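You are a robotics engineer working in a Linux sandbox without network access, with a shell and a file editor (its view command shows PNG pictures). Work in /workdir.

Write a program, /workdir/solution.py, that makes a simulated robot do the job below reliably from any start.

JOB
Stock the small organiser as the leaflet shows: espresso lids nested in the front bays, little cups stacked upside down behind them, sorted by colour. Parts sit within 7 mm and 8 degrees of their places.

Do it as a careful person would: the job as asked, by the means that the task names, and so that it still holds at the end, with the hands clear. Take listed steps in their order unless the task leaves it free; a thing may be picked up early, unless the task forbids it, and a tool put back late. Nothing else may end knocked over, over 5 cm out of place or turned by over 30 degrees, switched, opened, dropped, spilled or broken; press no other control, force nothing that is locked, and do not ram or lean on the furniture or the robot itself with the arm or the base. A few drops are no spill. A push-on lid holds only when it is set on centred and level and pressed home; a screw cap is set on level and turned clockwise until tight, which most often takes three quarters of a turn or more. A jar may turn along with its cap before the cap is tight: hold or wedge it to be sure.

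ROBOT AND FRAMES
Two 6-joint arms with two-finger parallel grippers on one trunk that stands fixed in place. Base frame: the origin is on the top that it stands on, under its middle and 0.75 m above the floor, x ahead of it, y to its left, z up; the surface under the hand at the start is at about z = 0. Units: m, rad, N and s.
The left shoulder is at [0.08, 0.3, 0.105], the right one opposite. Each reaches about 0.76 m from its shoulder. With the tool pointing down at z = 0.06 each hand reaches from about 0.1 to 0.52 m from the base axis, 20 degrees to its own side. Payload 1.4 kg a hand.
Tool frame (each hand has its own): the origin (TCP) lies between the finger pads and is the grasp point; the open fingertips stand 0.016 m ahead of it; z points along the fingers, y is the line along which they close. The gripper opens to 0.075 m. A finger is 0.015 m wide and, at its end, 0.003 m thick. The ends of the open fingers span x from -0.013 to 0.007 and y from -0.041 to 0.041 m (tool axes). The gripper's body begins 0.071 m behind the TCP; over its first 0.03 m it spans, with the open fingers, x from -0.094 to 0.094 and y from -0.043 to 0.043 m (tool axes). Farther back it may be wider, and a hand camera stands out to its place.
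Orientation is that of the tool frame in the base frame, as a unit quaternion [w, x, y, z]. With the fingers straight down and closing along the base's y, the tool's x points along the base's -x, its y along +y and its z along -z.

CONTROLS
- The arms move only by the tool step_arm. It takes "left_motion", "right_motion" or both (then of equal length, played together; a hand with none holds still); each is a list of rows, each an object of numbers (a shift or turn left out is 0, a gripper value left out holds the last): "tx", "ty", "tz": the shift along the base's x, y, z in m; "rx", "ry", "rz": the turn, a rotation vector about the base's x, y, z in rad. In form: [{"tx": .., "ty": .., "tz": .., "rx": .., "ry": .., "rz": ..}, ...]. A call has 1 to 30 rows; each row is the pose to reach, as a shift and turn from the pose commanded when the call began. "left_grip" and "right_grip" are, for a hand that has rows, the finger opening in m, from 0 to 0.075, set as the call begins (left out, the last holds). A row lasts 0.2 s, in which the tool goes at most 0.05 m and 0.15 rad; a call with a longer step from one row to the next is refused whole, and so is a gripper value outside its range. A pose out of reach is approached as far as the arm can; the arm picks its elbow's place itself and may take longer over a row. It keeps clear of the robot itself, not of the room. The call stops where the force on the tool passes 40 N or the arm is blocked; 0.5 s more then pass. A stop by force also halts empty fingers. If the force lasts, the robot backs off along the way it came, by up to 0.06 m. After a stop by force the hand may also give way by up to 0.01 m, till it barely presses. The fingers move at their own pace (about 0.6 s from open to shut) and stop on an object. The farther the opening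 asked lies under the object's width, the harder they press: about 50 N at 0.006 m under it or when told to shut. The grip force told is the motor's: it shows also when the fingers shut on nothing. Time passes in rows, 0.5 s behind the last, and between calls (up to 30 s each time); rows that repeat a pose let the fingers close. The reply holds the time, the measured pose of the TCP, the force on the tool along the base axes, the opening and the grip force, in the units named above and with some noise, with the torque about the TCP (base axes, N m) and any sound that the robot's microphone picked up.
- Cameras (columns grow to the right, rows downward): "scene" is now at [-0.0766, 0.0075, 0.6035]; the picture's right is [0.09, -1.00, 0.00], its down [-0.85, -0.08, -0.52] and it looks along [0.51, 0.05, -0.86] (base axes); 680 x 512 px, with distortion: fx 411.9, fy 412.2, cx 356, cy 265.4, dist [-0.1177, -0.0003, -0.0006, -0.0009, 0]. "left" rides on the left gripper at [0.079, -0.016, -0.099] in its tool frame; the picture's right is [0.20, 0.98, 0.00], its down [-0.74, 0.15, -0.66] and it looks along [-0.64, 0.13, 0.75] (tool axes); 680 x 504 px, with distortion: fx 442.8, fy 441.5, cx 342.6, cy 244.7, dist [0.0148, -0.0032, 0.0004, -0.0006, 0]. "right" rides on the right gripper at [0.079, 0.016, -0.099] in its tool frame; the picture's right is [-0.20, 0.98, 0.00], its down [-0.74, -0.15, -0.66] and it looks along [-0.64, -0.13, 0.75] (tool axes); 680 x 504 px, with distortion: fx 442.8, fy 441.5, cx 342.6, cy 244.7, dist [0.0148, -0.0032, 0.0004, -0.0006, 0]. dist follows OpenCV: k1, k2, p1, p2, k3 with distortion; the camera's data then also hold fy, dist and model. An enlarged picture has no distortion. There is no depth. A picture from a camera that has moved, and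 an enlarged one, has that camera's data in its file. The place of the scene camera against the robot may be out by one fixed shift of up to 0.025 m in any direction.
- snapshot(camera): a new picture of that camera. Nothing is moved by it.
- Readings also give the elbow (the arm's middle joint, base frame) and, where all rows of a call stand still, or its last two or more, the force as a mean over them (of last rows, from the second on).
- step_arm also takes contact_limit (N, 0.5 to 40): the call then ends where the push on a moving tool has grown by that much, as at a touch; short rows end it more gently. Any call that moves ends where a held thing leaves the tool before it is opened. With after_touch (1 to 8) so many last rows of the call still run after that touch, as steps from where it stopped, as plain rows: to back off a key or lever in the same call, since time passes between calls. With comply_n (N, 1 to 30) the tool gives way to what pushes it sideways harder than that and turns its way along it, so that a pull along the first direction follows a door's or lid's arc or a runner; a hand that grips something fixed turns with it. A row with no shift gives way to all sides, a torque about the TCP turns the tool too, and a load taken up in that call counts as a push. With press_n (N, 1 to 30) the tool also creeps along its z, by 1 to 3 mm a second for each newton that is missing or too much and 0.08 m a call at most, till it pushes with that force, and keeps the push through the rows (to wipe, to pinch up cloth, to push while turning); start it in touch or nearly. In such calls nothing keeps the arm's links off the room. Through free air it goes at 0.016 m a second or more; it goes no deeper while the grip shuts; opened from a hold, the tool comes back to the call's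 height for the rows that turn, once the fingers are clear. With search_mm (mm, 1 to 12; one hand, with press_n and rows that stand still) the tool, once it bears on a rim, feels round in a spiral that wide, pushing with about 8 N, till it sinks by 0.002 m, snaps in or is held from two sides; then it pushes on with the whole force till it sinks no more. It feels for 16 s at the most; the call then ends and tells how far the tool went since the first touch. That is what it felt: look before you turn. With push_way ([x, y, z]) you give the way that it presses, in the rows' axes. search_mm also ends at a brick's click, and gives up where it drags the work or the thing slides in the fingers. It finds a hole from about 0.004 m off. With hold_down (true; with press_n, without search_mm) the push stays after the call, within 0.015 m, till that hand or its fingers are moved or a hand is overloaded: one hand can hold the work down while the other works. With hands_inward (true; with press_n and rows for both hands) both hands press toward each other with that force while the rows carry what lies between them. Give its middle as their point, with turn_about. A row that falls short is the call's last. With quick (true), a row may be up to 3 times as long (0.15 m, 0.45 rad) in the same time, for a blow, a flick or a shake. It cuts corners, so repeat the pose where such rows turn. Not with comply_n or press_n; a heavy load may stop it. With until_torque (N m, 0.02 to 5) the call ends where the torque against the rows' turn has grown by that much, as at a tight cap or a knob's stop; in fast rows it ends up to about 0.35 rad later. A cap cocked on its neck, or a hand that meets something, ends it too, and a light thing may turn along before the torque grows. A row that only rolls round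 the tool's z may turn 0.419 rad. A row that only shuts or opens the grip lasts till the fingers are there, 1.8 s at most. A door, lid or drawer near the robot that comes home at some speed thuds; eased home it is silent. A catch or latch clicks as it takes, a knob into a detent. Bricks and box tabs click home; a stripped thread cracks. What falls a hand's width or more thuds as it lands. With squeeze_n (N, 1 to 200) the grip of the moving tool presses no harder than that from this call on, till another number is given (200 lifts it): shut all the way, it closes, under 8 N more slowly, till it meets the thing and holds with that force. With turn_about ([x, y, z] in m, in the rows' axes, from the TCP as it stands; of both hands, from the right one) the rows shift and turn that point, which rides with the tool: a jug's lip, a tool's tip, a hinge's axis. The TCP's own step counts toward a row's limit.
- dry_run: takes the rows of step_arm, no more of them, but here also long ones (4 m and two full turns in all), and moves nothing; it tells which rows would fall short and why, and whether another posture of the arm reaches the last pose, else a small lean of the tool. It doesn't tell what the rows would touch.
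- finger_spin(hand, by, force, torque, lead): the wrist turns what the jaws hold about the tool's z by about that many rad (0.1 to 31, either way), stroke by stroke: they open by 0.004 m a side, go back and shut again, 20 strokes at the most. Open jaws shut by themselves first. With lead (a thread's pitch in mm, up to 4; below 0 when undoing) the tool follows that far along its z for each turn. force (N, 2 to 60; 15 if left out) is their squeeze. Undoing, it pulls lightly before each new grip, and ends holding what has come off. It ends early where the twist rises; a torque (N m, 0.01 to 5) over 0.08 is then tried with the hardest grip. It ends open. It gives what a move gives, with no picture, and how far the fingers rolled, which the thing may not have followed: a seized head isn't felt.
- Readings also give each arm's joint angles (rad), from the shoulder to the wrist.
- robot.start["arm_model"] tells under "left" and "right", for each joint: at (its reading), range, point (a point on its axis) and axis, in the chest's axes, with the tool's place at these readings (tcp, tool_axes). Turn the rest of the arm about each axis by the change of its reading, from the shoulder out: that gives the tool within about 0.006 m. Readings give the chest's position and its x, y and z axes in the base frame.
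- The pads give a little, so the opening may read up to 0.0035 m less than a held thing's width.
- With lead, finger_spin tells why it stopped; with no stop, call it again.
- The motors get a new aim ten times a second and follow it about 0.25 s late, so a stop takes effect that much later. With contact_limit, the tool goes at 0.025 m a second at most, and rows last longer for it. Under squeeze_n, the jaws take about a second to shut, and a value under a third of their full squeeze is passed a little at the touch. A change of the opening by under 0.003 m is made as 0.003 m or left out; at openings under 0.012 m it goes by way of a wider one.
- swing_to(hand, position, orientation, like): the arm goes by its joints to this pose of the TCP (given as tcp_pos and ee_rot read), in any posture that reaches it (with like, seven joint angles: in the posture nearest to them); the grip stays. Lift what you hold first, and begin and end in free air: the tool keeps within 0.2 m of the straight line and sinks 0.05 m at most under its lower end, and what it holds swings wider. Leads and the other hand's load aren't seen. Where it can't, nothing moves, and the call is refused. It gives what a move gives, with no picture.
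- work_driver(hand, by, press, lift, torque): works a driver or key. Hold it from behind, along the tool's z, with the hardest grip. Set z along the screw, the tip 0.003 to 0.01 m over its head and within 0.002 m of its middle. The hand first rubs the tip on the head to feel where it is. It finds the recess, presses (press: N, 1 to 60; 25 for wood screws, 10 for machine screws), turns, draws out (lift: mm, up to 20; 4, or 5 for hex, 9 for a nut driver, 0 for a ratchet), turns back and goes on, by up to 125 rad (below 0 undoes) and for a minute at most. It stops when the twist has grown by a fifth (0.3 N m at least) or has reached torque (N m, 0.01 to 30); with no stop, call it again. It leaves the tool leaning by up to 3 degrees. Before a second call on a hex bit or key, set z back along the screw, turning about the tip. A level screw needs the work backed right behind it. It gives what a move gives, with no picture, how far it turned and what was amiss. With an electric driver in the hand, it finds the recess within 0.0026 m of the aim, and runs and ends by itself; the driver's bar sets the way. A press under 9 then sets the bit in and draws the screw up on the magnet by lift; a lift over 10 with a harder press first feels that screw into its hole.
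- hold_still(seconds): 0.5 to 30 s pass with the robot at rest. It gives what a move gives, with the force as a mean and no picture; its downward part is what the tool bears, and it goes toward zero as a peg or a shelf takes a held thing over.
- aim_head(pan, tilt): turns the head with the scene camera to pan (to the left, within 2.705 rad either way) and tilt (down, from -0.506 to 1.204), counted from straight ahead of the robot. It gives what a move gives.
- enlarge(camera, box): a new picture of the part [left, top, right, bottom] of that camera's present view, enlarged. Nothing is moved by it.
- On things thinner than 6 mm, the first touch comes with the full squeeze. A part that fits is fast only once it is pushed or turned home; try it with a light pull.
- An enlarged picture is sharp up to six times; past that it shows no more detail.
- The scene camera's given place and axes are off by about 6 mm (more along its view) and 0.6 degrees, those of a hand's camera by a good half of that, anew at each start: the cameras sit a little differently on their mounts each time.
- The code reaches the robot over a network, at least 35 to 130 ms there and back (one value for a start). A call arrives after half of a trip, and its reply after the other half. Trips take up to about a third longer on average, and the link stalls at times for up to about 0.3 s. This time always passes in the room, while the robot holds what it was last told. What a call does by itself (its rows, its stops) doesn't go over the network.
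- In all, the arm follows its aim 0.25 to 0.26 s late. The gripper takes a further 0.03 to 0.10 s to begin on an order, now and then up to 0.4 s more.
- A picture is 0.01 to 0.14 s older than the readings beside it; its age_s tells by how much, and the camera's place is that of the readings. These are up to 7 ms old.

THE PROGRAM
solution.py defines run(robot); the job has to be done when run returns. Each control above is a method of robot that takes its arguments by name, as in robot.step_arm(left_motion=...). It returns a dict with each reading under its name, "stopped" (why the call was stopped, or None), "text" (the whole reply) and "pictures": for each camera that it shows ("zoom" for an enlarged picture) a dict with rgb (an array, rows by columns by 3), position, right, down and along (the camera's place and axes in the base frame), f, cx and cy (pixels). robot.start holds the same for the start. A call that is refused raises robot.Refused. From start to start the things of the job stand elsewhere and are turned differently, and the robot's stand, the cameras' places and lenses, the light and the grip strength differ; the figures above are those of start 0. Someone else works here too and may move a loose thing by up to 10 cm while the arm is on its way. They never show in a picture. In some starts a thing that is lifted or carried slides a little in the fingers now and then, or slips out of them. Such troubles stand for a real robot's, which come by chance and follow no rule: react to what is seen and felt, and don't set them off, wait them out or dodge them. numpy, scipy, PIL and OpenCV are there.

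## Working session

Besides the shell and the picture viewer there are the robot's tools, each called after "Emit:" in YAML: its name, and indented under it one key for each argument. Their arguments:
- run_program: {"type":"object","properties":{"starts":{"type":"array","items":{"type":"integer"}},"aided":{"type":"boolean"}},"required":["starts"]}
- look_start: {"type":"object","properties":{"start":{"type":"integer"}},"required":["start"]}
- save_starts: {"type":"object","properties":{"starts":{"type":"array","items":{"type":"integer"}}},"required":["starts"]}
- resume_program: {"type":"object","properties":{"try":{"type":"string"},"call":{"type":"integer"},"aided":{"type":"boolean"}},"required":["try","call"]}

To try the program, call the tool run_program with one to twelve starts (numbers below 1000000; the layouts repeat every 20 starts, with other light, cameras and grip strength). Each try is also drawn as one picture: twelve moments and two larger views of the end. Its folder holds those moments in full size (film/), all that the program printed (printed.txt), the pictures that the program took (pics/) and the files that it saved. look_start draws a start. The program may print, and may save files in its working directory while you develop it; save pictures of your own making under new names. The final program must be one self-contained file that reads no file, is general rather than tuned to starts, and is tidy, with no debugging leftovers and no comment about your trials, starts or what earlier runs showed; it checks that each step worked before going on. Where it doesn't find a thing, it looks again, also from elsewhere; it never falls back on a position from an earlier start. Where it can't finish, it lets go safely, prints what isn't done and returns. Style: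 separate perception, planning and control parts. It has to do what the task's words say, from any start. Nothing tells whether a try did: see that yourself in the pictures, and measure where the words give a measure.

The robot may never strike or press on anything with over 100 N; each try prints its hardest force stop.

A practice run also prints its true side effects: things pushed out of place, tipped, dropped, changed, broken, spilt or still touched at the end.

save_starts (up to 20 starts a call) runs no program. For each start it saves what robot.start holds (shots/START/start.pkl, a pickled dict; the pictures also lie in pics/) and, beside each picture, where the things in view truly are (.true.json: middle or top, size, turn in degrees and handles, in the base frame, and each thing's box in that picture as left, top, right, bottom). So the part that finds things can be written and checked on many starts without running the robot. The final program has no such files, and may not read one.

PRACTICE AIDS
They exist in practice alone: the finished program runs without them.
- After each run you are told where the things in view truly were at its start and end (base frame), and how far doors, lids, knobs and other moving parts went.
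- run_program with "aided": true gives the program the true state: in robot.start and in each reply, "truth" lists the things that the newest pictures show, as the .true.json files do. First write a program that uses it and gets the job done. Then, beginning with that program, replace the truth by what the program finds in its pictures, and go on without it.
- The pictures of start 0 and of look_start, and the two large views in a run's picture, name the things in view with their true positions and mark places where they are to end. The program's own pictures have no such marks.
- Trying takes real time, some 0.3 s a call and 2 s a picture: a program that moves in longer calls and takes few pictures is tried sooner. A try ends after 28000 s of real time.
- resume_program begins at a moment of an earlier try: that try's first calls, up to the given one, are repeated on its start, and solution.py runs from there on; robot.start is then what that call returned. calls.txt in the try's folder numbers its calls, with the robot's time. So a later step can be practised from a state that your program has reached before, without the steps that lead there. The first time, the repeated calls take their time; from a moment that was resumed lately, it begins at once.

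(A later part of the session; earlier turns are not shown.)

```bash
cd /workdir; ls; wc -l src/*; cat build.sh; cat src/a_base.py src/b_shapes.py
```

```text
__pycache__
build.sh
dev.py
dump.py
e.py
ed.py
explib.py
fingerposes.pkl
geo1.py
geo2.py
geo3.py
geo4.py
kin.py
mont.py
pics
pv.py
rec.py
runs
shots
solution.py
src
start0
t1.py
t10.py
t11.py
t12.py
t13.py
t14.py
t15.py
t16.py
t17.py
t18.py
t19.py
t2.py
t20.py
t21.py
t22.py
t23.py
t24.py
t25.py
t3.py
t4.py
t5.py
t6.py
t7.py
t8.py
t9.py
v
   86 src/a_base.py
  257 src/b_shapes.py
  175 src/c_edges.py
  110 src/d_parts.py
  263 src/e_survey.py
  119 src/f_arm_model.py
  275 src/g_planner.py
  174 src/h_control.py
  236 src/i_job.py
 1695 total
#!/bin/bash
# dev build (default) or final build
cd /workdir
if [ "$1" = final ]; then cat src/*.py | grep -v '#DEV$' | sed -e :a -e '/^\n*$/{$d;N;ba' -e '}' > solution.py; else cat src/*.py rec.py $2 > solution.py; fi
python -m py_compile solution.py && wc -l solution.py
"""Stocks the small organiser with espresso cups and lids as its leaflet shows.

Perception fits the outlines of known shapes to the edges in the pictures.
Planning chooses the hand, the grasp and the way for each part.
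Control moves the arms, and the job at the end of the file ties the three together.
"""
import itertools
from dataclasses import dataclass

import cv2
import numpy as np
from scipy import ndimage
from scipy.spatial.transform import Rotation

MM = 0.001
DEG = np.pi / 180
UP = np.array([0.0, 0.0, 1.0])
HANDS = ("left", "right")


# =============================================================================
# Poses (4 x 4 matrices)
# =============================================================================

def make_pose(position=(0, 0, 0), rotation=None):
    pose = np.eye(4)
    pose[:3, 3] = position
    if rotation is not None:
        pose[:3, :3] = rotation
    return pose


def turn(vector):
    return cv2.Rodrigues(np.asarray(vector, float))[0]


def turn_vector(rotation):
    return Rotation.from_matrix(rotation).as_rotvec()


def upright(position, yaw=0.0):
    return make_pose(position, turn(yaw * UP))


def inverse(pose):
    return make_pose(-pose[:3, :3].T @ pose[:3, 3], pose[:3, :3].T)


def apply(pose, points):
    """Points carried by a pose; with a stack of poses, one result for each."""
    points = np.asarray(points, float)
    if pose.ndim == 3 and points.ndim == 2:
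        return points @ pose[:, :3, :3].transpose(0, 2, 1) + pose[:, None, :3, 3]
    return points @ np.swapaxes(pose[..., :3, :3], -1, -2) + pose[..., :3, 3]


def moved(pose, step):
    """The pose shifted by step[:3] and turned about its own origin by step[3:]."""
    return make_pose(pose[:3, 3] + step[:3], turn(step[3:]) @ pose[:3, :3])


def shifted(pose, shift):
    return make_pose(pose[:3, 3] + shift, pose[:3, :3])


def difference(goal, pose):
    """The step that moves pose to goal."""
    return np.r_[goal[:3, 3] - pose[:3, 3], turn_vector(goal[:3, :3] @ pose[:3, :3].T)]


def yaw_of(pose):
    return np.arctan2(pose[1, 0] - pose[0, 1], pose[0, 0] + pose[1, 1])


def angle_between(a, b):
    return np.arctan2(np.linalg.norm(np.cross(a, b)), np.dot(a, b))


def wrap(angle, period=2 * np.pi):
    return (angle + period / 2) % period - period / 2


def ring(radius, height, angles):
    return np.c_[radius * np.cos(angles), radius * np.sin(angles), np.full(len(angles), height)]


# =============================================================================
# Shapes of the things (each has its origin in the middle of its foot)
# =============================================================================

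def sample_lines(lines, pitch):
    """Evenly spaced points on straight lines, with the lines' directions."""
    points, tangents = [], []
    for a, b in lines:
        a, b = np.asarray(a, float), np.asarray(b, float)
        length = np.linalg.norm(b - a)
        count = max(int(length / pitch), 1)
        points.append(a + np.outer((np.arange(count) + 0.5) / count, b - a))
        tangents.append(np.tile((b - a) / length, (count, 1)))
    return np.vstack(points), np.vstack(tangents)


@dataclass(frozen=True)
class RoundShape:
    """A thing like a cut cone that stands on a short, slightly wider rim."""
    name: str
    radius: float        # of the rim
    rim_height: float
    cone_radius: float   # of the cone where it leaves the rim
    top_radius: float
    height: float
    face_radius: float   # of the crease that runs round the top face
    pitch: float         # from one to the next in a stack
    period: float        # the turn after which it looks the same again

    def outline(self, eye):
        """The edges to be seen from eye: points and their directions."""
        facing, distance = np.arctan2(eye[1], eye[0]), np.hypot(eye[0], eye[1]) + 1e-9
        slope = (self.cone_radius - self.top_radius) / (self.height - self.rim_height)
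        flank = np.arccos(np.clip((self.top_radius - slope * (eye[2] - self.height)) / distance, -1, 1))
        skirt = np.arccos(np.clip(self.radius / distance, -1, 1))
        angles = wrap(np.linspace(0, 2 * np.pi, 96, endpoint=False) + 0.01)
        side = np.abs(angles)
        arcs = [(self.radius, 0.0, angles[side < skirt]),
                (self.radius, self.rim_height, angles[(side > skirt) & (side < flank)]),
                (self.top_radius, self.height, angles[side > flank]),
                (self.face_radius, self.height, angles[side < flank][::2])]
        points = [ring(r, z, facing + a) for r, z, a in arcs]
        tangents = [ring(1, 0, facing + a + np.pi / 2) for _, _, a in arcs]
        if flank < 0.9 * np.pi:
            ends = np.array([facing - flank, facing + flank])
            lines = zip(ring(self.cone_radius, self.rim_height, ends), ring(self.top_radius, self.height, ends))
            flanks = sample_lines(lines, 2.5 * MM)
            points.append(flanks[0])
            tangents.append(flanks[1])
        return np.vstack(points), np.vstack(tangents)

    def hull(self):
        angles = np.linspace(0, 2 * np.pi, 24, endpoint=False)
        return np.vstack([ring(self.radius, 0, angles), ring(self.radius, self.rim_height, angles),
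                          ring(self.top_radius, self.height, angles)])

    def distance(self, points):
        """About how far points lie outside it."""
        x, y, z = np.moveaxis(points, -1, 0)
        radius = np.interp(z, (0, self.height), (self.radius, self.top_radius))
        return np.maximum.reduce([np.hypot(x, y) - radius, z - self.height, -z])


@dataclass(frozen=True)
class SqueezedShape:
    """A round shape that a grip has put out of shape by the matrix warp."""
    whole: RoundShape
    warp: np.ndarray

    def outline(self, eye):
        points, tangents = self.whole.outline(np.linalg.solve(self.warp, eye))
        return points @ self.warp.T, tangents @ self.warp.T


@dataclass(frozen=True)
class CrownShape:
    """What shows of a round shape that stands in a bay."""
    whole: RoundShape

    def outline(self, eye):
        points, tangents = self.whole.outline(eye)
        upper = points[:, 2] > 0.5 * self.whole.height
        return points[upper], tangents[upper]


@dataclass(frozen=True)
class OrganiserShape:
    """The organiser: x runs from its low front to its high back, y to the left."""
    half_depth: float = 78.3 * MM
    half_width: float = 100.5 * MM
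    foot: float = 2.5 * MM
    front_height: float = 35.1 * MM
    height: float = 66.1 * MM
    knee: float = 19.7 * MM
    notch_height: float = 18.9 * MM
    notch_from: float = 28.1 * MM
    notch_to: float = 71.8 * MM
    wall: float = 3.0 * MM
    cross_height: float = 48.0 * MM    # of the wall between the front and the back bays
    middle_drop: float = 3.0 * MM      # of the wall between the left and the right bays, below the sides

    def outline(self, eye):
        a, b, low, high = self.half_depth, self.half_width, self.front_height, self.height
        inner = b - self.wall
        lines = [((x, -inner, high), (x, inner, high)) for x in (a, a - self.wall)]
        front = [(0, low), (self.notch_from, low), (self.notch_from, self.notch_height),
                 (self.notch_to, self.notch_height), (self.notch_to, low), (inner, low)]
        for s in (-1, 1):
            edges = [[(-a, s * y, z) for y, z in front]]
            edges += [[(-a, s * y, low), (self.knee, s * y, high), (a, s * y, high)] for y in (b, inner)]
            half = s * self.wall / 2
            edges += [[(x, half, z - self.middle_drop) for x, z in ((-a, low), (self.knee, high), (a, high))],
                      [(half, y, self.cross_height) for y in (-inner, inner)]]
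            for edge in edges:
                lines += zip(edge, edge[1:])
            if s * eye[1] > b + 0.02:
                lines.append(((-a, s * b, self.foot), (a, s * b, self.foot)))
            if s * eye[1] > b or eye[0] > a:
                lines.append(((a, s * b, self.foot), (a, s * b, high)))
            if eye[0] < -a:
                lines += [((-a, s * y, self.foot), (-a, s * y, low)) for y in (b, inner)]
        if eye[0] < -a - 0.02:
            lines.append(((-a, -b, self.foot), (-a, b, self.foot)))
        return sample_lines(lines, 3 * MM)

    def hull(self):
        a, b = self.half_depth, self.half_width
        side = [(-a, 0), (a, 0), (a, self.height), (self.knee, self.height), (-a, self.front_height)]
        return np.array([(x, y, z) for x, z in side for y in (-b, b)])

    def distance(self, points):
        """About how far points lie outside it, if it were solid."""
        x, y, z = np.moveaxis(points, -1, 0)
        top = np.interp(x, (-self.half_depth, self.knee), (self.front_height, self.height))
        return np.maximum.reduce([np.abs(x) - self.half_depth, np.abs(y) - self.half_width, z - top])


@dataclass(frozen=True)
class BigOrganiserShape(OrganiserShape):
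    """The big organiser, which is only in the way. Tall cups stand in its back bays."""
    half_depth: float = 145 * MM
    half_width: float = 127 * MM
    front_height: float = 54 * MM
    height: float = 136 * MM
    knee: float = 36 * MM
    cups: tuple = ((91 * MM, -70 * MM), (91 * MM, 70 * MM))
    cup_radius: float = 45 * MM
    cup_top: float = 240 * MM

    def outline(self, eye):
        a, b, near = self.half_depth, self.half_width, np.copysign(self.half_width, eye[1])
        edges = [[(-a, y, self.front_height), (self.knee, y, self.height), (a, y, self.height)] for y in (-b, b)]
        edges += [[(-a, near, self.front_height), (-a, near, self.foot), (a, near, self.foot), (a, near, self.height)],
                  [(-a, -b, self.foot), (-a, b, self.foot)]]
        return sample_lines([line for edge in edges for line in zip(edge, edge[1:])], 5 * MM)

    def cup_hulls(self):
        angles = np.linspace(0, 2 * np.pi, 12, endpoint=False)
        return [np.vstack([ring(self.cup_radius, z, angles) for z in (self.height, self.cup_top)]) + (x, y, 0)
                for x, y in self.cups]

    def distance(self, points):
        to_axes = np.linalg.norm(points[..., None, :2] - self.cups, axis=-1).min(-1)
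        return np.minimum(super().distance(points), np.maximum(to_axes - self.cup_radius, points[..., 2] - self.cup_top))


@dataclass(frozen=True)
class BoardShape:
    """The board with the leaflet on it, which leans back along x."""
    half_width: float = 211 * MM
    length: float = 305 * MM
    lean: float = 30 * DEG
    plan_view: tuple = (-194 * MM, -53 * MM, 4 * MM, 119 * MM)    # the leaflet's dark square

    def _corners(self, right, left, low, high):
        return np.array([(up * np.sin(self.lean), y, up * np.cos(self.lean))
                         for y, up in ((right, low), (left, low), (left, high), (right, high))])

    def outline(self, eye):
        frames = self.hull(), self._corners(*self.plan_view)
        return sample_lines([line for frame in frames for line in zip(frame, np.roll(frame, 1, 0))], 7 * MM)

    def hull(self):
        return self._corners(-self.half_width, self.half_width, 0, self.length)

    def distance(self, points):
        x, y, z = np.moveaxis(points, -1, 0)
        return np.maximum(np.abs(y) - self.half_width, z * np.sin(self.lean) - x * np.cos(self.lean))


@dataclass(frozen=True)
class FingersShape:
    """The two fingers in the tool frame, at an opening of gap."""
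    gap: float

    # One finger's outline as its hand camera sees it (mm; y counts outward from the pad).
    EDGES = (((6.2, 2.5, 13.5), (6.4, 7.0, -13.0)), ((6.4, 7.0, -13.0), (6.7, 12.3, -26.2)),
             ((-6.0, 0, 15.1), (-23.0, 0, -5.0)), ((-23.0, 0, -5.0), (-34.7, 0, -30.0)),
             ((5.0, 0, 15.3), (-6.0, 0, 15.1)), ((5.0, 0, 15.3), (5.0, 1.2, 15.3)))
    # Two convex pieces that hold the finger.
    PIECES = (((7, 0, 16), (7, 2.6, 16), (-6, 0, 16), (-6, 2.6, 16), (7, 7, -13), (7, 0, -13), (-23, 0, -5),
               (-27, 0, -13), (-20, 7, -13)),
              ((7, 7, -13), (7, 0, -13), (-27, 0, -13), (-20, 7, -13), (8, 0, -60), (8, 25, -60),
               (-48, 0, -60), (-48, 25, -60), (-35, 0, -30)))

    def _both(self, points):
        points = np.array(points) * MM + (0, self.gap / 2, 0)
        return [points, points * (1, -1, 1)]

    def outline(self, eye):
        return sample_lines(np.vstack(self._both(self.EDGES)), 2 * MM)

    def hulls(self):
        rail = np.array(list(itertools.product((22, -50), (-75, 75), (-68, -90)))) * MM
        return [hull for piece in self.PIECES for hull in self._both(piece)] + [rail]


LID = RoundShape("lid", 32.5 * MM, 4.0 * MM, 31.3 * MM, 27.2 * MM, 14.8 * MM, 26.0 * MM, 5.5 * MM, 2 * np.pi)
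CUP = RoundShape("cup", 30.9 * MM, 2.2 * MM, 30.4 * MM, 22.5 * MM, 62.0 * MM, 22.1 * MM, 12.0 * MM, np.pi)
ORGANISER = OrganiserShape()
BIG_ORGANISER = BigOrganiserShape()
BOARD = BoardShape()


# The marks by which a part's turn is told: the lid's sip hole, and the cup's print
# (degrees round the axis and mm above the rim; it repeats after half a turn).
SIP_HOLE_AT = 19.8 * MM
SIP_HOLE_HALF_SIZE = (4.8 * MM, 2.3 * MM)
CUP_PATCH = (127, 8, 165, 24)
CUP_SPRIG = (((78, 49), (99, 42), (82, 44)), ((47, 36), (70, 43), (64, 37)), ((73, 36), (98, 28), (80, 29)),
             ((47, 22), (69, 29), (63, 23)), ((72, 22), (97, 14), (79, 15)), ((47, 8), (70, 16), (64, 9)),
             ((73, 55), (77, 45), (77, 39), (66, 10), (77, 39), (77, 45)))


@dataclass(frozen=True)
class Bay:
    """One step of the leaflet: so many parts of one shape and colour, stacked at a place in the organiser."""
    shape: RoundShape
    colour: str
    count: int
    floor: tuple    # its middle

    def seat(self, level):
        return make_pose(self.floor + level * self.shape.pitch * UP)

    def own(self, parts):
        return [part for part in parts if part.shape is self.shape and part.colour == self.colour]

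    def __str__(self):
        return f"{self.colour} {self.shape.name}s"


BAY_HALF_SIZE = np.array([36.8, 48.0]) * MM
LEAFLET = (Bay(CUP, "white", 2, (38.3 * MM, 49.5 * MM, 28 * MM)), Bay(CUP, "brown", 2, (38.3 * MM, -49.5 * MM, 28 * MM)),
           Bay(LID, "black", 4, (-38.3 * MM, -49.5 * MM, 6 * MM)), Bay(LID, "white", 3, (-38.3 * MM, 49.5 * MM, 6 * MM)))
```

```bash
cd /workdir; cat src/g_planner.py src/f_arm_model.py
```

```text
# =============================================================================
# Planning: room for the gripper, grasps and routes
# =============================================================================

OPEN = 75 * MM
YAWS = np.arange(72) * 5 * DEG
HOVER = 25 * MM
STANDOFF = make_pose((22 * MM, 0, -75 * MM))    # from a grasp to where the hand's camera first looks


@dataclass(frozen=True)
class Handling:
    """How a shape is held. Both shapes give, so the fingers are set to an opening and not to a force."""
    tip_height: float    # of the fingertips over the part's foot
    axis_at: float       # where the part's axis crosses the fingers, along the tool's z
    width: float         # of the part where it is held
    opened: float        # the opening with which the fingers come to it
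    closing: tuple       # the openings to which they then go in turn
    released: float
    drop: float          # how far over its seat on another part it is let go
    leans: dict          # of the tool, in degrees, and what speaks against each


HANDLING = {LID: Handling(0.0, 16 * MM, 64.5 * MM, OPEN, (62 * MM,), 68.5 * MM, 1.5 * MM,
                          {-30: 3.0, -20: 2.5, -10: 2.0, 0: 1.0, 10: 0.5, 17: 0.0, 24: 0.2, 31: 1.2, 38: 2.5}),
            CUP: Handling(36 * MM, 10 * MM, 50.6 * MM, 65 * MM, (53.5 * MM, 48.3 * MM), 62 * MM, 8 * MM,
                          {0: 1.0, 10: 0.4, 17: 0.0, 24: 0.2, 31: 0.8, 38: 1.5, 45: 2.5})}


def grasp_pose(shape, yaw, lean):
    """The tool in the frame of the part that it holds."""
    tool, handling = tool_pose((0, 0, 0), yaw, lean), HANDLING[shape]
    lowest = apply(tool, np.array([(6, 0, 16), (-6, 0, 16)]) * MM)[:, 2].min()
    on_axis = apply(tool, (7.5 * MM * lean if shape is LID else 0.0, 0, handling.axis_at))
    return shifted(tool, np.r_[-on_axis[:2], handling.tip_height - lowest])


GRASPS = {shape: np.array([[grasp_pose(shape, yaw, lean * DEG) for lean in handling.leans] for yaw in YAWS])
          for shape, handling in HANDLING.items()}


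def gripper_points(gap):
    """Points on the wedge-shaped fingers, the gripper's body, the wrist and the camera, in the tool frame."""
    points = []
    for z in (16, 11, 6, 0, -6, -12, -18, -24, -30, -36, -43, -49, -58, -71):
        far, pad = np.interp(z, (-49, -45, -36, 0, 16), (-97, -78, -58, -21, -6)), gap / 2 / MM
        outer = pad + min(2.6 + 0.29 * (16 - z), 24)
        points += itertools.product(np.linspace(far, 7, 2 + int(-far / 22)), (-outer, -pad, pad, outer), (z,))
    points += itertools.product(np.linspace(-94, 7, 6), np.linspace(-43, 43, 5), (-71, -100))
    points += [(x, y, z) for x, z in ((94, -97), (102, -120), (62, -116), (30, -110)) for y in (-34, 0, 34)]
    points += [p for r, z in ((32, -130), (50, -165), (60, -200))
               for p in ring(r, z, np.arange(8) * np.pi / 4) + (-44, 0, 0)]
    return np.array(points) * MM


def shortfall(value, wanted, unit):
    return (np.maximum(wanted - value, 0) / unit) ** 2


def all_shifted(poses, shifts):
    result = poses.copy()
    result[..., :3, 3] += shifts
    return result


class Room:
    """Tells how far points are from what stands on the table."""
    LAYER, LAYERS = 0.01, 30
    POST_RADIUS = 0.045

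    def __init__(self, table, posts):
        self.table, self.posts = table, posts
        floor = np.dstack([GRID, np.zeros(GRID.shape[:2])])
        heights = np.where(table.clutter >= TALLEST, self.LAYER * self.LAYERS, table.clutter)
        heights[self._to_organiser(floor) < 25 * MM] = 0
        if table.fixtures[BIG_ORGANISER] is not None:
            heights[BIG_ORGANISER.distance(apply(inverse(table.fixtures[BIG_ORGANISER]), floor)) < 60 * MM] = 0
        for part in table.loose:
            heights[np.linalg.norm(GRID - part.place[:2], axis=2) < part.shape.radius + 8 * MM] = 0
        self.field = np.ones((self.LAYERS, *heights.shape))
        for layer in range(1, self.LAYERS):
            taken = heights >= (layer - 0.5) * self.LAYER
            across = cv2.distanceTransform(np.uint8(~taken), cv2.DIST_L2, 5)
            across -= cv2.distanceTransform(np.uint8(taken), cv2.DIST_L2, 5)
            self.field[layer] = np.minimum(across * GRID_PITCH, np.maximum(self.field[layer - 1], 0) + self.LAYER)
        self.field[0] = self.field[1]

    def _to_organiser(self, points, bay=None):
        """The organiser counts as solid but for the given bay."""
        local = apply(inverse(self.table.organiser), points)
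        if bay is None:
            return ORGANISER.distance(local)
        return np.maximum(ORGANISER.distance(local), (BAY_HALF_SIZE - np.abs(local - bay.floor)[..., :2]).min(-1))

    def to_known(self, points, without=None, bay=None):
        """The least distance of each set of points from known things, but for one part and one bay's stack."""
        distances = [self._to_organiser(points, bay)]
        distances += [np.linalg.norm(points[..., :2] - post, axis=-1) - self.POST_RADIUS for post in self.posts]
        box = points.min((0, 1)), points.max((0, 1))
        for shape, pose in self.table.things(without, bay):
            if shape not in HANDLING or np.linalg.norm(np.clip(pose[:3, 3], *box) - pose[:3, 3]) < 0.1:
                distances.append(shape.distance(apply(inverse(pose), points)))
        return np.min(distances, axis=(0, -1))

    def to_clutter(self, points):
        """The same for unknown things; less than 0 inside them."""
        cells = np.concatenate([points[..., 2:] / self.LAYER, (points[..., :2] - GRID_ORIGIN) / GRID_PITCH], -1)
        return ndimage.map_coordinates(self.field, np.moveaxis(cells, -1, 0), order=1, mode="nearest").min(-1)


@dataclass
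class Site:
    """The pose of a part where it is taken or set down."""
    pose: np.ndarray
    bay: Bay = None
    hover: float = HOVER    # from this far above, the hand goes straight down
    clear: float = HOVER    # this far above, a held part passes over everything near
    middle: np.ndarray = None    # of the organiser

    def look_from(self, tools):
        """For tool poses at the site, those from which the hand's camera looks at it first."""
        if self.bay is None:
            return tools @ STANDOFF
        back = np.cross(UP, tools[..., :3, 1])
        beyond = np.maximum(back @ (self.middle - self.pose[:3, 3]), 0)
        return all_shifted(tools, back * (beyond[..., None] + 30 * MM) + self.clear * UP)


@dataclass
class Move:
    hand: str
    part: Part
    grasp: np.ndarray    # the tool in the part's frame
    target: Site
    cost: float


class Planner:
    """Chooses the next move. A part that no one grasp brings into its bay turned right is set down between two."""
    REGRASP_COST = 3.0

    def __init__(self, table, models, failures):
        self.table, self.models, self.failures = table, models, failures
        feet = [model.foot + model.shift for model in models.values()]
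        self.room = Room(table, [*feet, np.mean(feet, axis=0) - (0.06, 0)])

    def site_at(self, pose):
        bay = self.table.bay_at(pose[:3, 3])
        if bay is None:
            return Site(pose)
        walls = ORGANISER.height if bay.floor[0] > 0 else ORGANISER.cross_height
        tops = [below[2, 3] + bay.shape.height for below in self.table.stocked[bay]]
        others = [part.place[2] + part.shape.height for part in self.table.in_bays() if part.shape is bay.shape]
        hover = max([walls, *tops]) + 7 * MM
        clear = max([hover, *others]) + 15 * MM
        return Site(pose, bay, hover - pose[2, 3], clear - pose[2, 3], self.table.organiser[:3, 3])

    def _costs(self, shape, site, part=None):
        """What speaks against each grasp at this site: hands x yaws x leans, infinite where it can't be done."""
        tools = site.pose @ GRASPS[shape].reshape(-1, 4, 4)
        looks = site.look_from(tools)
        points = gripper_points(HANDLING[shape].opened if site.bay is None else HANDLING[shape].released)
        low, high = apply(tools, points), apply(looks, points)
        room = self.room.to_known(low, part, site.bay)
        costs = shortfall(room, 12 * MM, 6 * MM if site.bay else 4 * MM) + shortfall(room, 3 * MM, 1.5 * MM)
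        costs += shortfall(self.room.to_known(high, part, site.bay), 15 * MM, 6 * MM)
        costs += sum(shortfall(self.room.to_clutter(p), 18 * MM, 8 * MM) for p in (low, high))
        costs[room < -2 * MM] = np.inf
        if site.bay is not None:
            # Leaning far over, or facing the robot, the hand's camera would see too little of the organiser.
            costs += shortfall(-tools[:, 2, 2], np.cos(25 * DEG), 0.03)
            costs[tools[:, :3, 1] @ self.table.organiser[:3, 1] < -0.2] = np.inf
        costs = np.array([costs + self._strain(self.models[hand], tools, looks, points, np.isfinite(costs))
                          for hand in HANDS])
        for hand, failed in self.failures:
            shift = np.linalg.norm(tools[:, :3, 3] - failed[:3, 3], axis=1)
            angle = np.linalg.norm(tools[:, :3, :3] - failed[:3, :3], axis=(1, 2)) / np.sqrt(2)
            costs[HANDS.index(hand)] += 4 * np.exp(-(shift / 0.03) ** 2 - (angle / (20 * DEG)) ** 2)
        return costs.reshape(len(HANDS), len(YAWS), -1) + list(HANDLING[shape].leans.values())

    @staticmethod
    def _strain(model, tools, looks, points, wanted):
        """How far the wrist is twisted, and how near the arm comes to both arms' feet and to the ends of its reach."""
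        strain = np.full(len(tools), np.inf)
        outward = ring(15 * MM, 0, model.heading(tools[:, :3, 3]))
        if wanted.any() and np.linalg.norm(tools[0, :2, 3] - model.foot) < 0.7:
            goals = np.vstack([tools[wanted], looks[wanted], all_shifted(tools, outward)[wanted]])
            readings, joints, reached = model.solve(goals, margin=0.06)
            spare = np.minimum(joints - model.limits[:, 0], model.limits[:, 1] - joints)
            costs = shortfall(spare, 0.25, 0.2).sum(1) + 0.3 * ((joints - model.rest)[:, 4:] ** 2).sum(1)
            plan = apply(readings, points)[..., :2]
            costs += shortfall(np.linalg.norm(plan - model.foot, axis=2).min(1), 66 * MM, 3 * MM)
            costs += shortfall(np.linalg.norm(plan - model.foot * (1, -1), axis=2).min(1), 155 * MM, 10 * MM)
            costs += shortfall(0.42, np.linalg.norm(readings[:, :2, 3] - model.foot, axis=1), 0.08)
            strain[wanted] = np.where(reached, costs, np.inf).reshape(3, -1).max(0)
        return strain

    def _spots(self, part):
        """Free places on the table, well apart, where the part could be set down."""
        places = flat_shifts(np.arange(0.13, 0.36, 0.02), np.arange(-0.3, 0.31, 0.02))
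        points = places[:, None] + np.vstack([ring(r, 10 * MM, np.arange(12) * np.pi / 6) for r in (0, 33 * MM)])
        room = np.minimum(self.room.to_known(points, part), self.room.to_clutter(points))
        spots = []
        for index in np.argsort(-np.minimum(room, 50 * MM) + 0.05 * np.abs(places[:, 1])):
            if room[index] > 15 * MM and all(np.linalg.norm(places[index] - spot) > 0.065 for spot in spots):
                spots.append(places[index])
        return spots[:7]

    def next_move(self, bay, held=None):
        """The cheapest move toward one more part in the bay, or None. held is the move whose part is in the hand."""
        seat, shape = self.site_at(self.table.organiser @ bay.seat(len(self.table.stocked[bay]))), bay.shape
        puts = self._costs(shape, seat)
        turned = np.roll(puts, -round(shape.period / YAWS[1]), axis=1)
        if held is None:
            picks = {part: self._costs(shape, self.site_at(part.pose), part) for part in bay.own(self.table.loose)}
        else:
            picks = {held.part: self._only(held)}
        moves = []
        for part, costs in picks.items():
            for put, yaw in ((puts, 0.0), (turned, shape.period)):
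                moves.append(self._cheapest(part, costs + put, self.site_at(seat.pose @ upright((0, 0, 0), yaw))))
        puts = np.minimum(puts, turned)
        for part, costs in sorted(picks.items(), key=lambda item: item[1].min()):
            if costs.min() + puts.min() + self.REGRASP_COST < min(move.cost for move in moves):
                moves += [self._by_way_of(part, costs, spot, puts) for spot in self._spots(part)]
        return min((move for move in moves if np.isfinite(move.cost)), key=lambda move: move.cost, default=None)

    def setting_down(self, held):
        """The cheapest move that just frees the hand, or None."""
        moves = [self._by_way_of(held.part, self._only(held), spot, None) for spot in self._spots(held.part)]
        return min((move for move in moves if np.isfinite(move.cost)), key=lambda move: move.cost, default=None)

    @staticmethod
    def _only(held):
        """Costs that allow no grasp but the one in use."""
        apart = np.abs(GRASPS[held.part.shape] - held.grasp).sum((2, 3))
        return np.where((np.array(HANDS) == held.hand)[:, None, None] & (apart == apart.min()), 0.0, np.inf)

    @staticmethod
    def _cheapest(part, costs, target):
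        hand, yaw, lean = np.unravel_index(np.argmin(costs), costs.shape)
        return Move(HANDS[hand], part, GRASPS[part.shape][yaw, lean], target, costs.min())

    def _by_way_of(self, part, picks, spot, puts):
        """The first of two moves, with the part set down at spot at the turn that suits both best."""
        there = self._costs(part.shape, Site(make_pose(spot)), part)
        there = np.array([np.roll(there, -index, axis=1) for index in range(len(YAWS))])
        onward = np.zeros(len(YAWS)) if puts is None else (there + puts).min((1, 2, 3))
        onward = ndimage.maximum_filter1d(onward, 3, mode="wrap") + self.REGRASP_COST
        best = np.argmin((there + picks).min((1, 2, 3)) + onward)
        return self._cheapest(part, there[best] + picks + onward[best], Site(upright(spot, YAWS[best])))

    def route(self, hand, start, end, points):
        """Tool poses from start straight to end, as low as leaves room round these points of the tool."""
        model, routes = self.models[hand], []
        for height in np.arange(min(start[2, 3], end[2, 3]), max(start[2, 3], end[2, 3], 0.2) + 0.01, 0.015):
            way = model.way(self._raised(model, start, height), self._raised(model, end, height), 16)
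            way[:, :3, 3] = np.linspace(way[0, :3, 3], way[-1, :3, 3], len(way))
            swept = apply(way, points)
            cost = shortfall(self.room.to_known(swept), 20 * MM, 8 * MM).sum()
            cost += shortfall(self.room.to_clutter(swept), 20 * MM, 20 * MM).sum() + height / 0.03
            routes.append((cost, [*way, end]))
        return min(routes, key=lambda route: route[0])[1]

    @staticmethod
    def _raised(model, pose, height):
        """The pose lifted to this height, and drawn back toward the arm's gate as far as the arm needs for that."""
        if height <= pose[2, 3]:
            return pose
        back = np.outer(np.linspace(0, 0.3, 7), (model.gate[:3, 3] - pose[:3, 3]) * (1, 1, 0))
        poses = all_shifted(np.tile(pose, (len(back), 1, 1)), back + (height - pose[2, 3]) * UP)
        reached = model.solve(poses, margin=0.03)[2]
        return poses[np.argmax(reached)] if reached.any() else pose


# =============================================================================
# Planning: the arm's kinematics, and how far its readings are out
# =============================================================================

def tool_pose(position, yaw, lean):
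    """Fingers down and closing level, their tips leaning by lean toward the heading yaw."""
    return make_pose(position, turn(yaw * UP) @ turn((0, -lean, 0)) @ np.diag([-1.0, 1.0, -1.0]))


def all_moved(poses, steps):
    result = poses.copy()
    result[:, :3, 3] += steps[:, :3]
    result[:, :3, :3] = Rotation.from_rotvec(steps[:, 3:]).as_matrix() @ poses[:, :3, :3]
    return result


class ArmModel:
    """Tells joints from tool poses, and learns from pictures where the tool truly is for a reading.

    The error is taken to come from offsets and sag of the joints and from a shift of the whole arm against
    the table as the scene camera has it. All methods take stacks of poses or joint angles.
    """
    SPREADS = np.r_[np.array([1.5, 1.5, 2, 3, 3, 3]) * DEG, np.array([3, 3, 15, 15]) * DEG,
                    np.full(3, 15 * MM), np.full(3, 0.6 * DEG)]
    SCATTER = belief(3 * MM, 0.6 * DEG)

    def __init__(self, model, chest):
        self.used = np.flatnonzero(np.any(model["axis"], axis=1))
        self.rest, self.limits, axes, points = (np.array(model[key])[self.used]
                                                for key in ("at", "range", "axis", "point"))
        self.axes, self.points = axes / np.linalg.norm(axes, axis=1, keepdims=True), points + chest
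        self.tool = make_pose(np.add(model["tcp"], chest),
                              Rotation.from_matrix(np.transpose(model["tool_axes"])).as_matrix())
        self.foot = self.points[0, :2]
        self.side = np.sign(self.foot[1])
        self.errors, self.spread = np.zeros(len(self.SPREADS)), np.diag(self.SPREADS ** 2)
        # The arm is parked out of the scene camera's sight, and comes to the work by way of its gate.
        self.gate, self.parking = (tool_pose(np.r_[self.foot, 0] + ring(0.19, 0.15, np.array([heading]))[0],
                                             heading, 10 * DEG) for heading in self.side * np.array([-45, 70]) * DEG)

    def forget(self, share=1.0):
        """Trusts what has been learnt less by this share."""
        self.errors *= 1 - share
        self.spread += share * (np.diag(self.SPREADS ** 2) - self.spread)

    @property
    def shift(self):
        """Of the whole arm along the table."""
        return self.errors[10:12]

    def heading(self, position):
        return np.arctan2(position[..., 1] - self.foot[1], position[..., 0] - self.foot[0])

    def forward(self, joints):
        """Tool poses as they would be read, and their Jacobians."""
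        poses, axes, points = np.tile(np.eye(4), (len(joints), 1, 1)), [], []
        for axis, point, angles in zip(self.axes, self.points, (joints - self.rest).T):
            axes.append(poses[:, :3, :3] @ axis)
            points.append(poses[:, :3, :3] @ point + poses[:, :3, 3])
            link = np.tile(np.eye(4), (len(joints), 1, 1))
            link[:, :3, :3] = Rotation.from_rotvec(np.outer(angles, axis)).as_matrix()
            link[:, :3, 3] = point - link[:, :3, :3] @ point
            poses = poses @ link
        poses, axes, points = poses @ self.tool, np.stack(axes, 2), np.stack(points, 2)
        return poses, np.concatenate([np.cross(axes, poses[:, :3, 3:] - points, axis=1), axes], 1)

    def _effects(self, joints):
        """How each of the errors moves the tool."""
        poses, jacobians = self.forward(joints)
        to_weight = apply(poses, (-0.03, 0, -0.1)) - poses[:, :3, 3]
        levers = jacobians[:, 2] + np.cross(jacobians[:, 3:], to_weight[:, :, None], axis=1)[:, 2]
        whole = np.tile(np.eye(6), (len(joints), 1, 1))
        whole[:, :3, 3:] = np.cross(np.eye(3)[None], (poses[:, :3, 3] - self.points[0])[:, :, None], axis=1)
        return np.concatenate([jacobians, (jacobians * levers[:, None])[:, :, 1:5], whole], 2)

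    def true_pose(self, reading, joints):
        return moved(reading, self._effects(joints[None])[0] @ self.errors)

    def doubt(self, joints):
        """The covariance of the true pose."""
        effects = self._effects(joints[None])[0]
        return effects @ self.spread @ effects.T + self.SCATTER

    def learn(self, joints, step, spread):
        """Takes in that the tool lay by step (with covariance spread) from where it was believed to be."""
        effects = self._effects(joints[None])[0]
        gain = self.spread @ effects.T @ np.linalg.inv(self.doubt(joints) + spread)
        self.errors += gain @ step
        self.spread -= gain @ effects @ self.spread

    def solve(self, goals, margin=0.0):
        """For true tool poses: the poses to be read there, the joints, and whether the arm gets there."""
        joints = np.tile(self.rest, (len(goals), 1))
        heading = self.heading(apply(goals, (-0.044, 0, -0.165)))
        roll = wrap(np.arctan2(-goals[:, 0, 1], goals[:, 1, 1]) - heading)
        joints[:, 0], joints[:, 5] = heading * np.sign(self.axes[0, 2]), roll * np.sign(self.axes[5, 2])
        weights, readings = np.array([1, 1, 1, 0.2, 0.2, 0.2]), goals
        for count in range(16):
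            joints = np.clip(joints, self.limits[:, 0] + margin, self.limits[:, 1] - margin)
            if count in (5, 10):
                readings = all_moved(goals, -self._effects(joints) @ self.errors)
            poses, jacobians = self.forward(joints)
            turns = Rotation.from_matrix(readings[:, :3, :3] @ poses[:, :3, :3].transpose(0, 2, 1)).as_rotvec()
            lacking, jacobians = np.c_[readings[:, :3, 3] - poses[:, :3, 3], turns] * weights, jacobians * weights[:, None]
            transposed = jacobians.transpose(0, 2, 1)
            steps = np.linalg.solve(transposed @ jacobians + 1e-4 * np.eye(6), transposed @ lacking[..., None])[..., 0]
            joints = joints + steps / np.maximum(np.abs(steps).max(1, keepdims=True) / 0.5, 1)
        return readings, joints, np.linalg.norm(lacking, axis=1) < 1 * MM

    def way(self, start, end, count):
        """True poses from start to end that turn the joints evenly and climb evenly."""
        joints = self.solve(np.array([start, end]))[1]
        joints = np.linspace(joints[0], joints[1], count)
        poses = all_moved(self.forward(joints)[0], self._effects(joints) @ self.errors)
        poses[:, 2, 3] = np.linspace(start[2, 3], end[2, 3], count)
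        poses[0], poses[-1] = start, end
        return poses
```

```bash
cd /workdir; cat src/h_control.py
```

```text
# =============================================================================
# Control: one arm with its gripper and camera
# =============================================================================

ROW_KEYS = ("tx", "ty", "tz", "rx", "ry", "rz")


class Trouble(Exception):
    """A step did not work out; the table has to be looked at afresh."""


class Arm:
    def __init__(self, robot, name):
        self.robot, self.name, self.state = robot, name, robot.start
        self.model = ArmModel(robot.start["arm_model"][name], robot.start["chest position"])
        self.mount = inverse(self.reading) @ View(robot.start["pictures"][name]).pose

    @property
    def reading(self):
        w, x, y, z = self.state[f"{self.name}_ee_rot"]
        return make_pose(self.state[f"{self.name}_tcp_pos"], Rotation.from_quat([x, y, z, w]).as_matrix())

    @property
    def joints(self):
        return np.array(self.state[f"{self.name}_joint angles"])[self.model.used]

    @property
    def pose(self):
        """Where the tool is believed to be truly."""
        return self.model.true_pose(self.reading, self.joints)

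    @property
    def gap(self):
        return self.state[f"{self.name}_finger_gap"]

    @property
    def feels_part(self):
        return self.state[f"{self.name}_grip_force"] > 0.35

    def step(self, steps, grip=None):
        """Plays rows of shifts and turns from the pose last commanded; tells whether they all ran."""
        options = {f"{self.name}_motion": [dict(zip(ROW_KEYS, map(float, step))) for step in steps]}
        if grip is not None:
            options[f"{self.name}_grip"] = float(grip)
        try:
            self.state = self.robot.step_arm(**options)
        except self.robot.Refused as refusal:
            raise Trouble(f"the {self.name} arm refused a move: {refusal}")
        stop = self.state["stopped"]
        if stop or "out of reach" in self.state["text"]: log('STOP', stop=stop, arm=self)  #DEV
        # A part that gives in the grip may be told as gone while the fingers still bear on it.
        if stop and not ("left the tool" in stop and (self.feels_part or not np.any(steps))):
            raise Trouble(f"the {self.name} arm stopped: {stop}")
        return not stop and "out of reach" not in self.state["text"]

    def grip(self, opening):
        if not self.step([np.zeros(6)], opening):
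            self.step([np.zeros(6)])

    def follow(self, goals, pace=0.03, grip=None):
        """Moves through these true poses, pace metres a row. A goal that is just out of reach is passed by."""
        goals = list(self.model.solve(np.array(goals))[0])
        for _ in range(4):
            if self._play(goals, pace, grip):
                return
            apart = [np.linalg.norm(difference(goal, self.reading) * (1, 1, 1, 0.1, 0.1, 0.1)) for goal in goals]
            goals = goals[min(int(np.argmin(apart)) + 1, len(goals) - 1):]
            if apart[-1] < 6 * MM:
                return
        raise Trouble(f"the {self.name} arm does not get to where it should")

    def _play(self, readings, pace, grip):
        corners = [self.reading, *readings]
        steps = np.array([difference(b, a) for a, b in zip(corners, corners[1:])])
        lengths = np.maximum(np.linalg.norm(steps[:, :3], axis=1) / pace, np.linalg.norm(steps[:, 3:], axis=1) / 0.14)
        marks = np.r_[0, np.cumsum(lengths + 1e-9)]
        places = np.interp(np.linspace(0, marks[-1], int(marks[-1]) + 2), marks, np.arange(len(marks)))
        legs = np.minimum(places.astype(int), len(steps) - 1)
        rows = [moved(corners[leg], (place - leg) * steps[leg]) for leg, place in zip(legs, places)]
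        return all(self.step([difference(row, rows[first]) for row in rows[first + 1:first + 21]], grip)
                   for first in range(0, len(rows) - 1, 20))

    def near(self, goal, within):
        step = difference(goal, self.pose)
        return np.linalg.norm(step[:3]) < within and np.linalg.norm(step[3:]) < 0.6 * DEG * within / MM

    def settle(self, goal, within=2 * MM):
        """Works off what the soft joints leave of the way to goal."""
        for _ in range(2):
            if self.near(goal, within):
                return
            self.follow([goal])
        if not self.near(goal, within + 6 * MM):
            raise Trouble(f"the {self.name} arm does not get to where it should")

    def descend(self, goal):
        """Goes down to goal ever more slowly, so that each leg works off the lag of the one before."""
        for above, pace in ((40 * MM, 0.015), (20 * MM, 0.012), (8 * MM, 0.008), (0.0, 0.004)):
            stage = shifted(goal, above * UP)
            if self.pose[2, 3] > stage[2, 3] + 0.35 * above:
                self.follow([stage], pace)
                log('down', err=difference(goal, self.pose), arm=self)  #DEV
                lacking = stage[:3, 3] - self.pose[:3, 3]
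                if np.linalg.norm(np.minimum(lacking, (np.inf, np.inf, 0))) > 8 * MM:
                    raise Trouble(f"something is in the {self.name} hand's way")
        if self.pose[2, 3] > goal[2, 3] + 2 * MM:
            self.follow([goal])
            log('down+', err=difference(goal, self.pose), arm=self)  #DEV

    def picture(self):
        return self.robot.snapshot(camera=self.name)["pictures"][self.name]

    def view(self, picture=None):
        """A picture of the hand's camera from where it is now, with the fingers masked."""
        view = View(picture or self.picture(), self.pose @ self.mount)
        for hull in FingersShape(self.gap).hulls():
            view.cover(apply(self.pose, hull))
        return view

    def find_mount(self, picture):
        """Measures the camera's true place on the gripper from how it sees the fingers; tells if that worked."""
        fit = search_outline(View(picture, self.mount), FingersShape(self.gap), np.eye(4),
                             belief(3 * MM, 0.3 * DEG), 8 * MM, 4 * MM)
        log('mount', fit=fit, err=difference(fit.pose, np.eye(4)))  #DEV
        if fit.support > 0.55:
            self.mount = inverse(fit.pose) @ self.mount
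        return fit.support > 0.55

    def locate(self, view, shape, pose, lately=None):
        """Finds a thing that stands near pose, and learns from that where the tool is.

        Returns the thing's pose as the tool now has it, or None; lately is what the look just before returned.
        The view's pose is brought up to date.
        """
        tool, carry = self.pose, np.eye(6)
        carry[:3, 3:] = np.cross(np.eye(3), pose[:3, 3] - tool[:3, 3]).T
        if lately is None:
            doubt = carry @ self.model.doubt(self.joints) @ carry.T
            reach = min(5 * MM + 2.5 * np.sqrt(np.diag(doubt)[:3].max()), 0.06)
            yaws = np.array([0, -4, 4]) * DEG if shape is ORGANISER else (0.0,)
            spread = 2 * doubt + belief(reach / 2, 0.0, yaw=3 * DEG, height=0.0)
            fit = search_outline(view, shape, pose, spread, reach, min(reach / 2, 0.016), yaws)
        else:
            fit = search_outline(view, shape, lately, belief(3 * MM, 0.7 * DEG), 4 * MM, tries=2)
        log('locate', fit=fit, err=difference(fit.pose, pose if lately is None else lately), again=lately is not None)  #DEV
        if lately is not None and (fit.seen < 0.1 or fit.seen < 0.2 and 0.33 < fit.support < 0.45):
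            return lately
        if fit.support < 0.45 or fit.seen < 0.1:
            self.model.forget(0.05)
            return None
        in_tool = inverse(tool) @ fit.pose
        noise = belief(2 * MM, 0.1 * DEG, yaw=0.5 * DEG if shape is ORGANISER else 1.0, height=0.5 * MM)
        back = np.linalg.inv(carry)
        self.model.learn(self.joints, back @ difference(pose, fit.pose), back @ (4 * fit.spread + noise) @ back.T)
        view.pose = self.pose @ self.mount
        return self.pose @ in_tool

    def see_held(self, view, part, in_hand):
        """The part's pose in the tool, looked for near in_hand; None if it isn't there. The view then masks it."""
        closing = in_hand[1, :3]
        squeeze = min(self.gap / HANDLING[part.shape].width, 1.0)
        warp = np.eye(3) + (squeeze - 1) * np.outer(closing, closing)
        fit = search_outline(view, SqueezedShape(part.shape, warp), self.pose @ in_hand,
                             belief(4 * MM, 3 * DEG), 8 * MM)
        if fit.support < 0.42:
            log('held?', fit=fit, arm=self)  #DEV
            return None
        angle = mark_turn(view, part.shape, fit.pose @ make_pose(rotation=warp), part.colour)
        seen = fit.pose @ upright((0, 0, 0), angle if angle and abs(angle) < 25 * DEG else 0.0)
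        log('held', fit=fit, err=difference(seen, self.pose @ in_hand), arm=self, mark=angle)  #DEV
        view.cover(apply(seen, part.shape.hull()))
        return inverse(self.pose) @ seen
```

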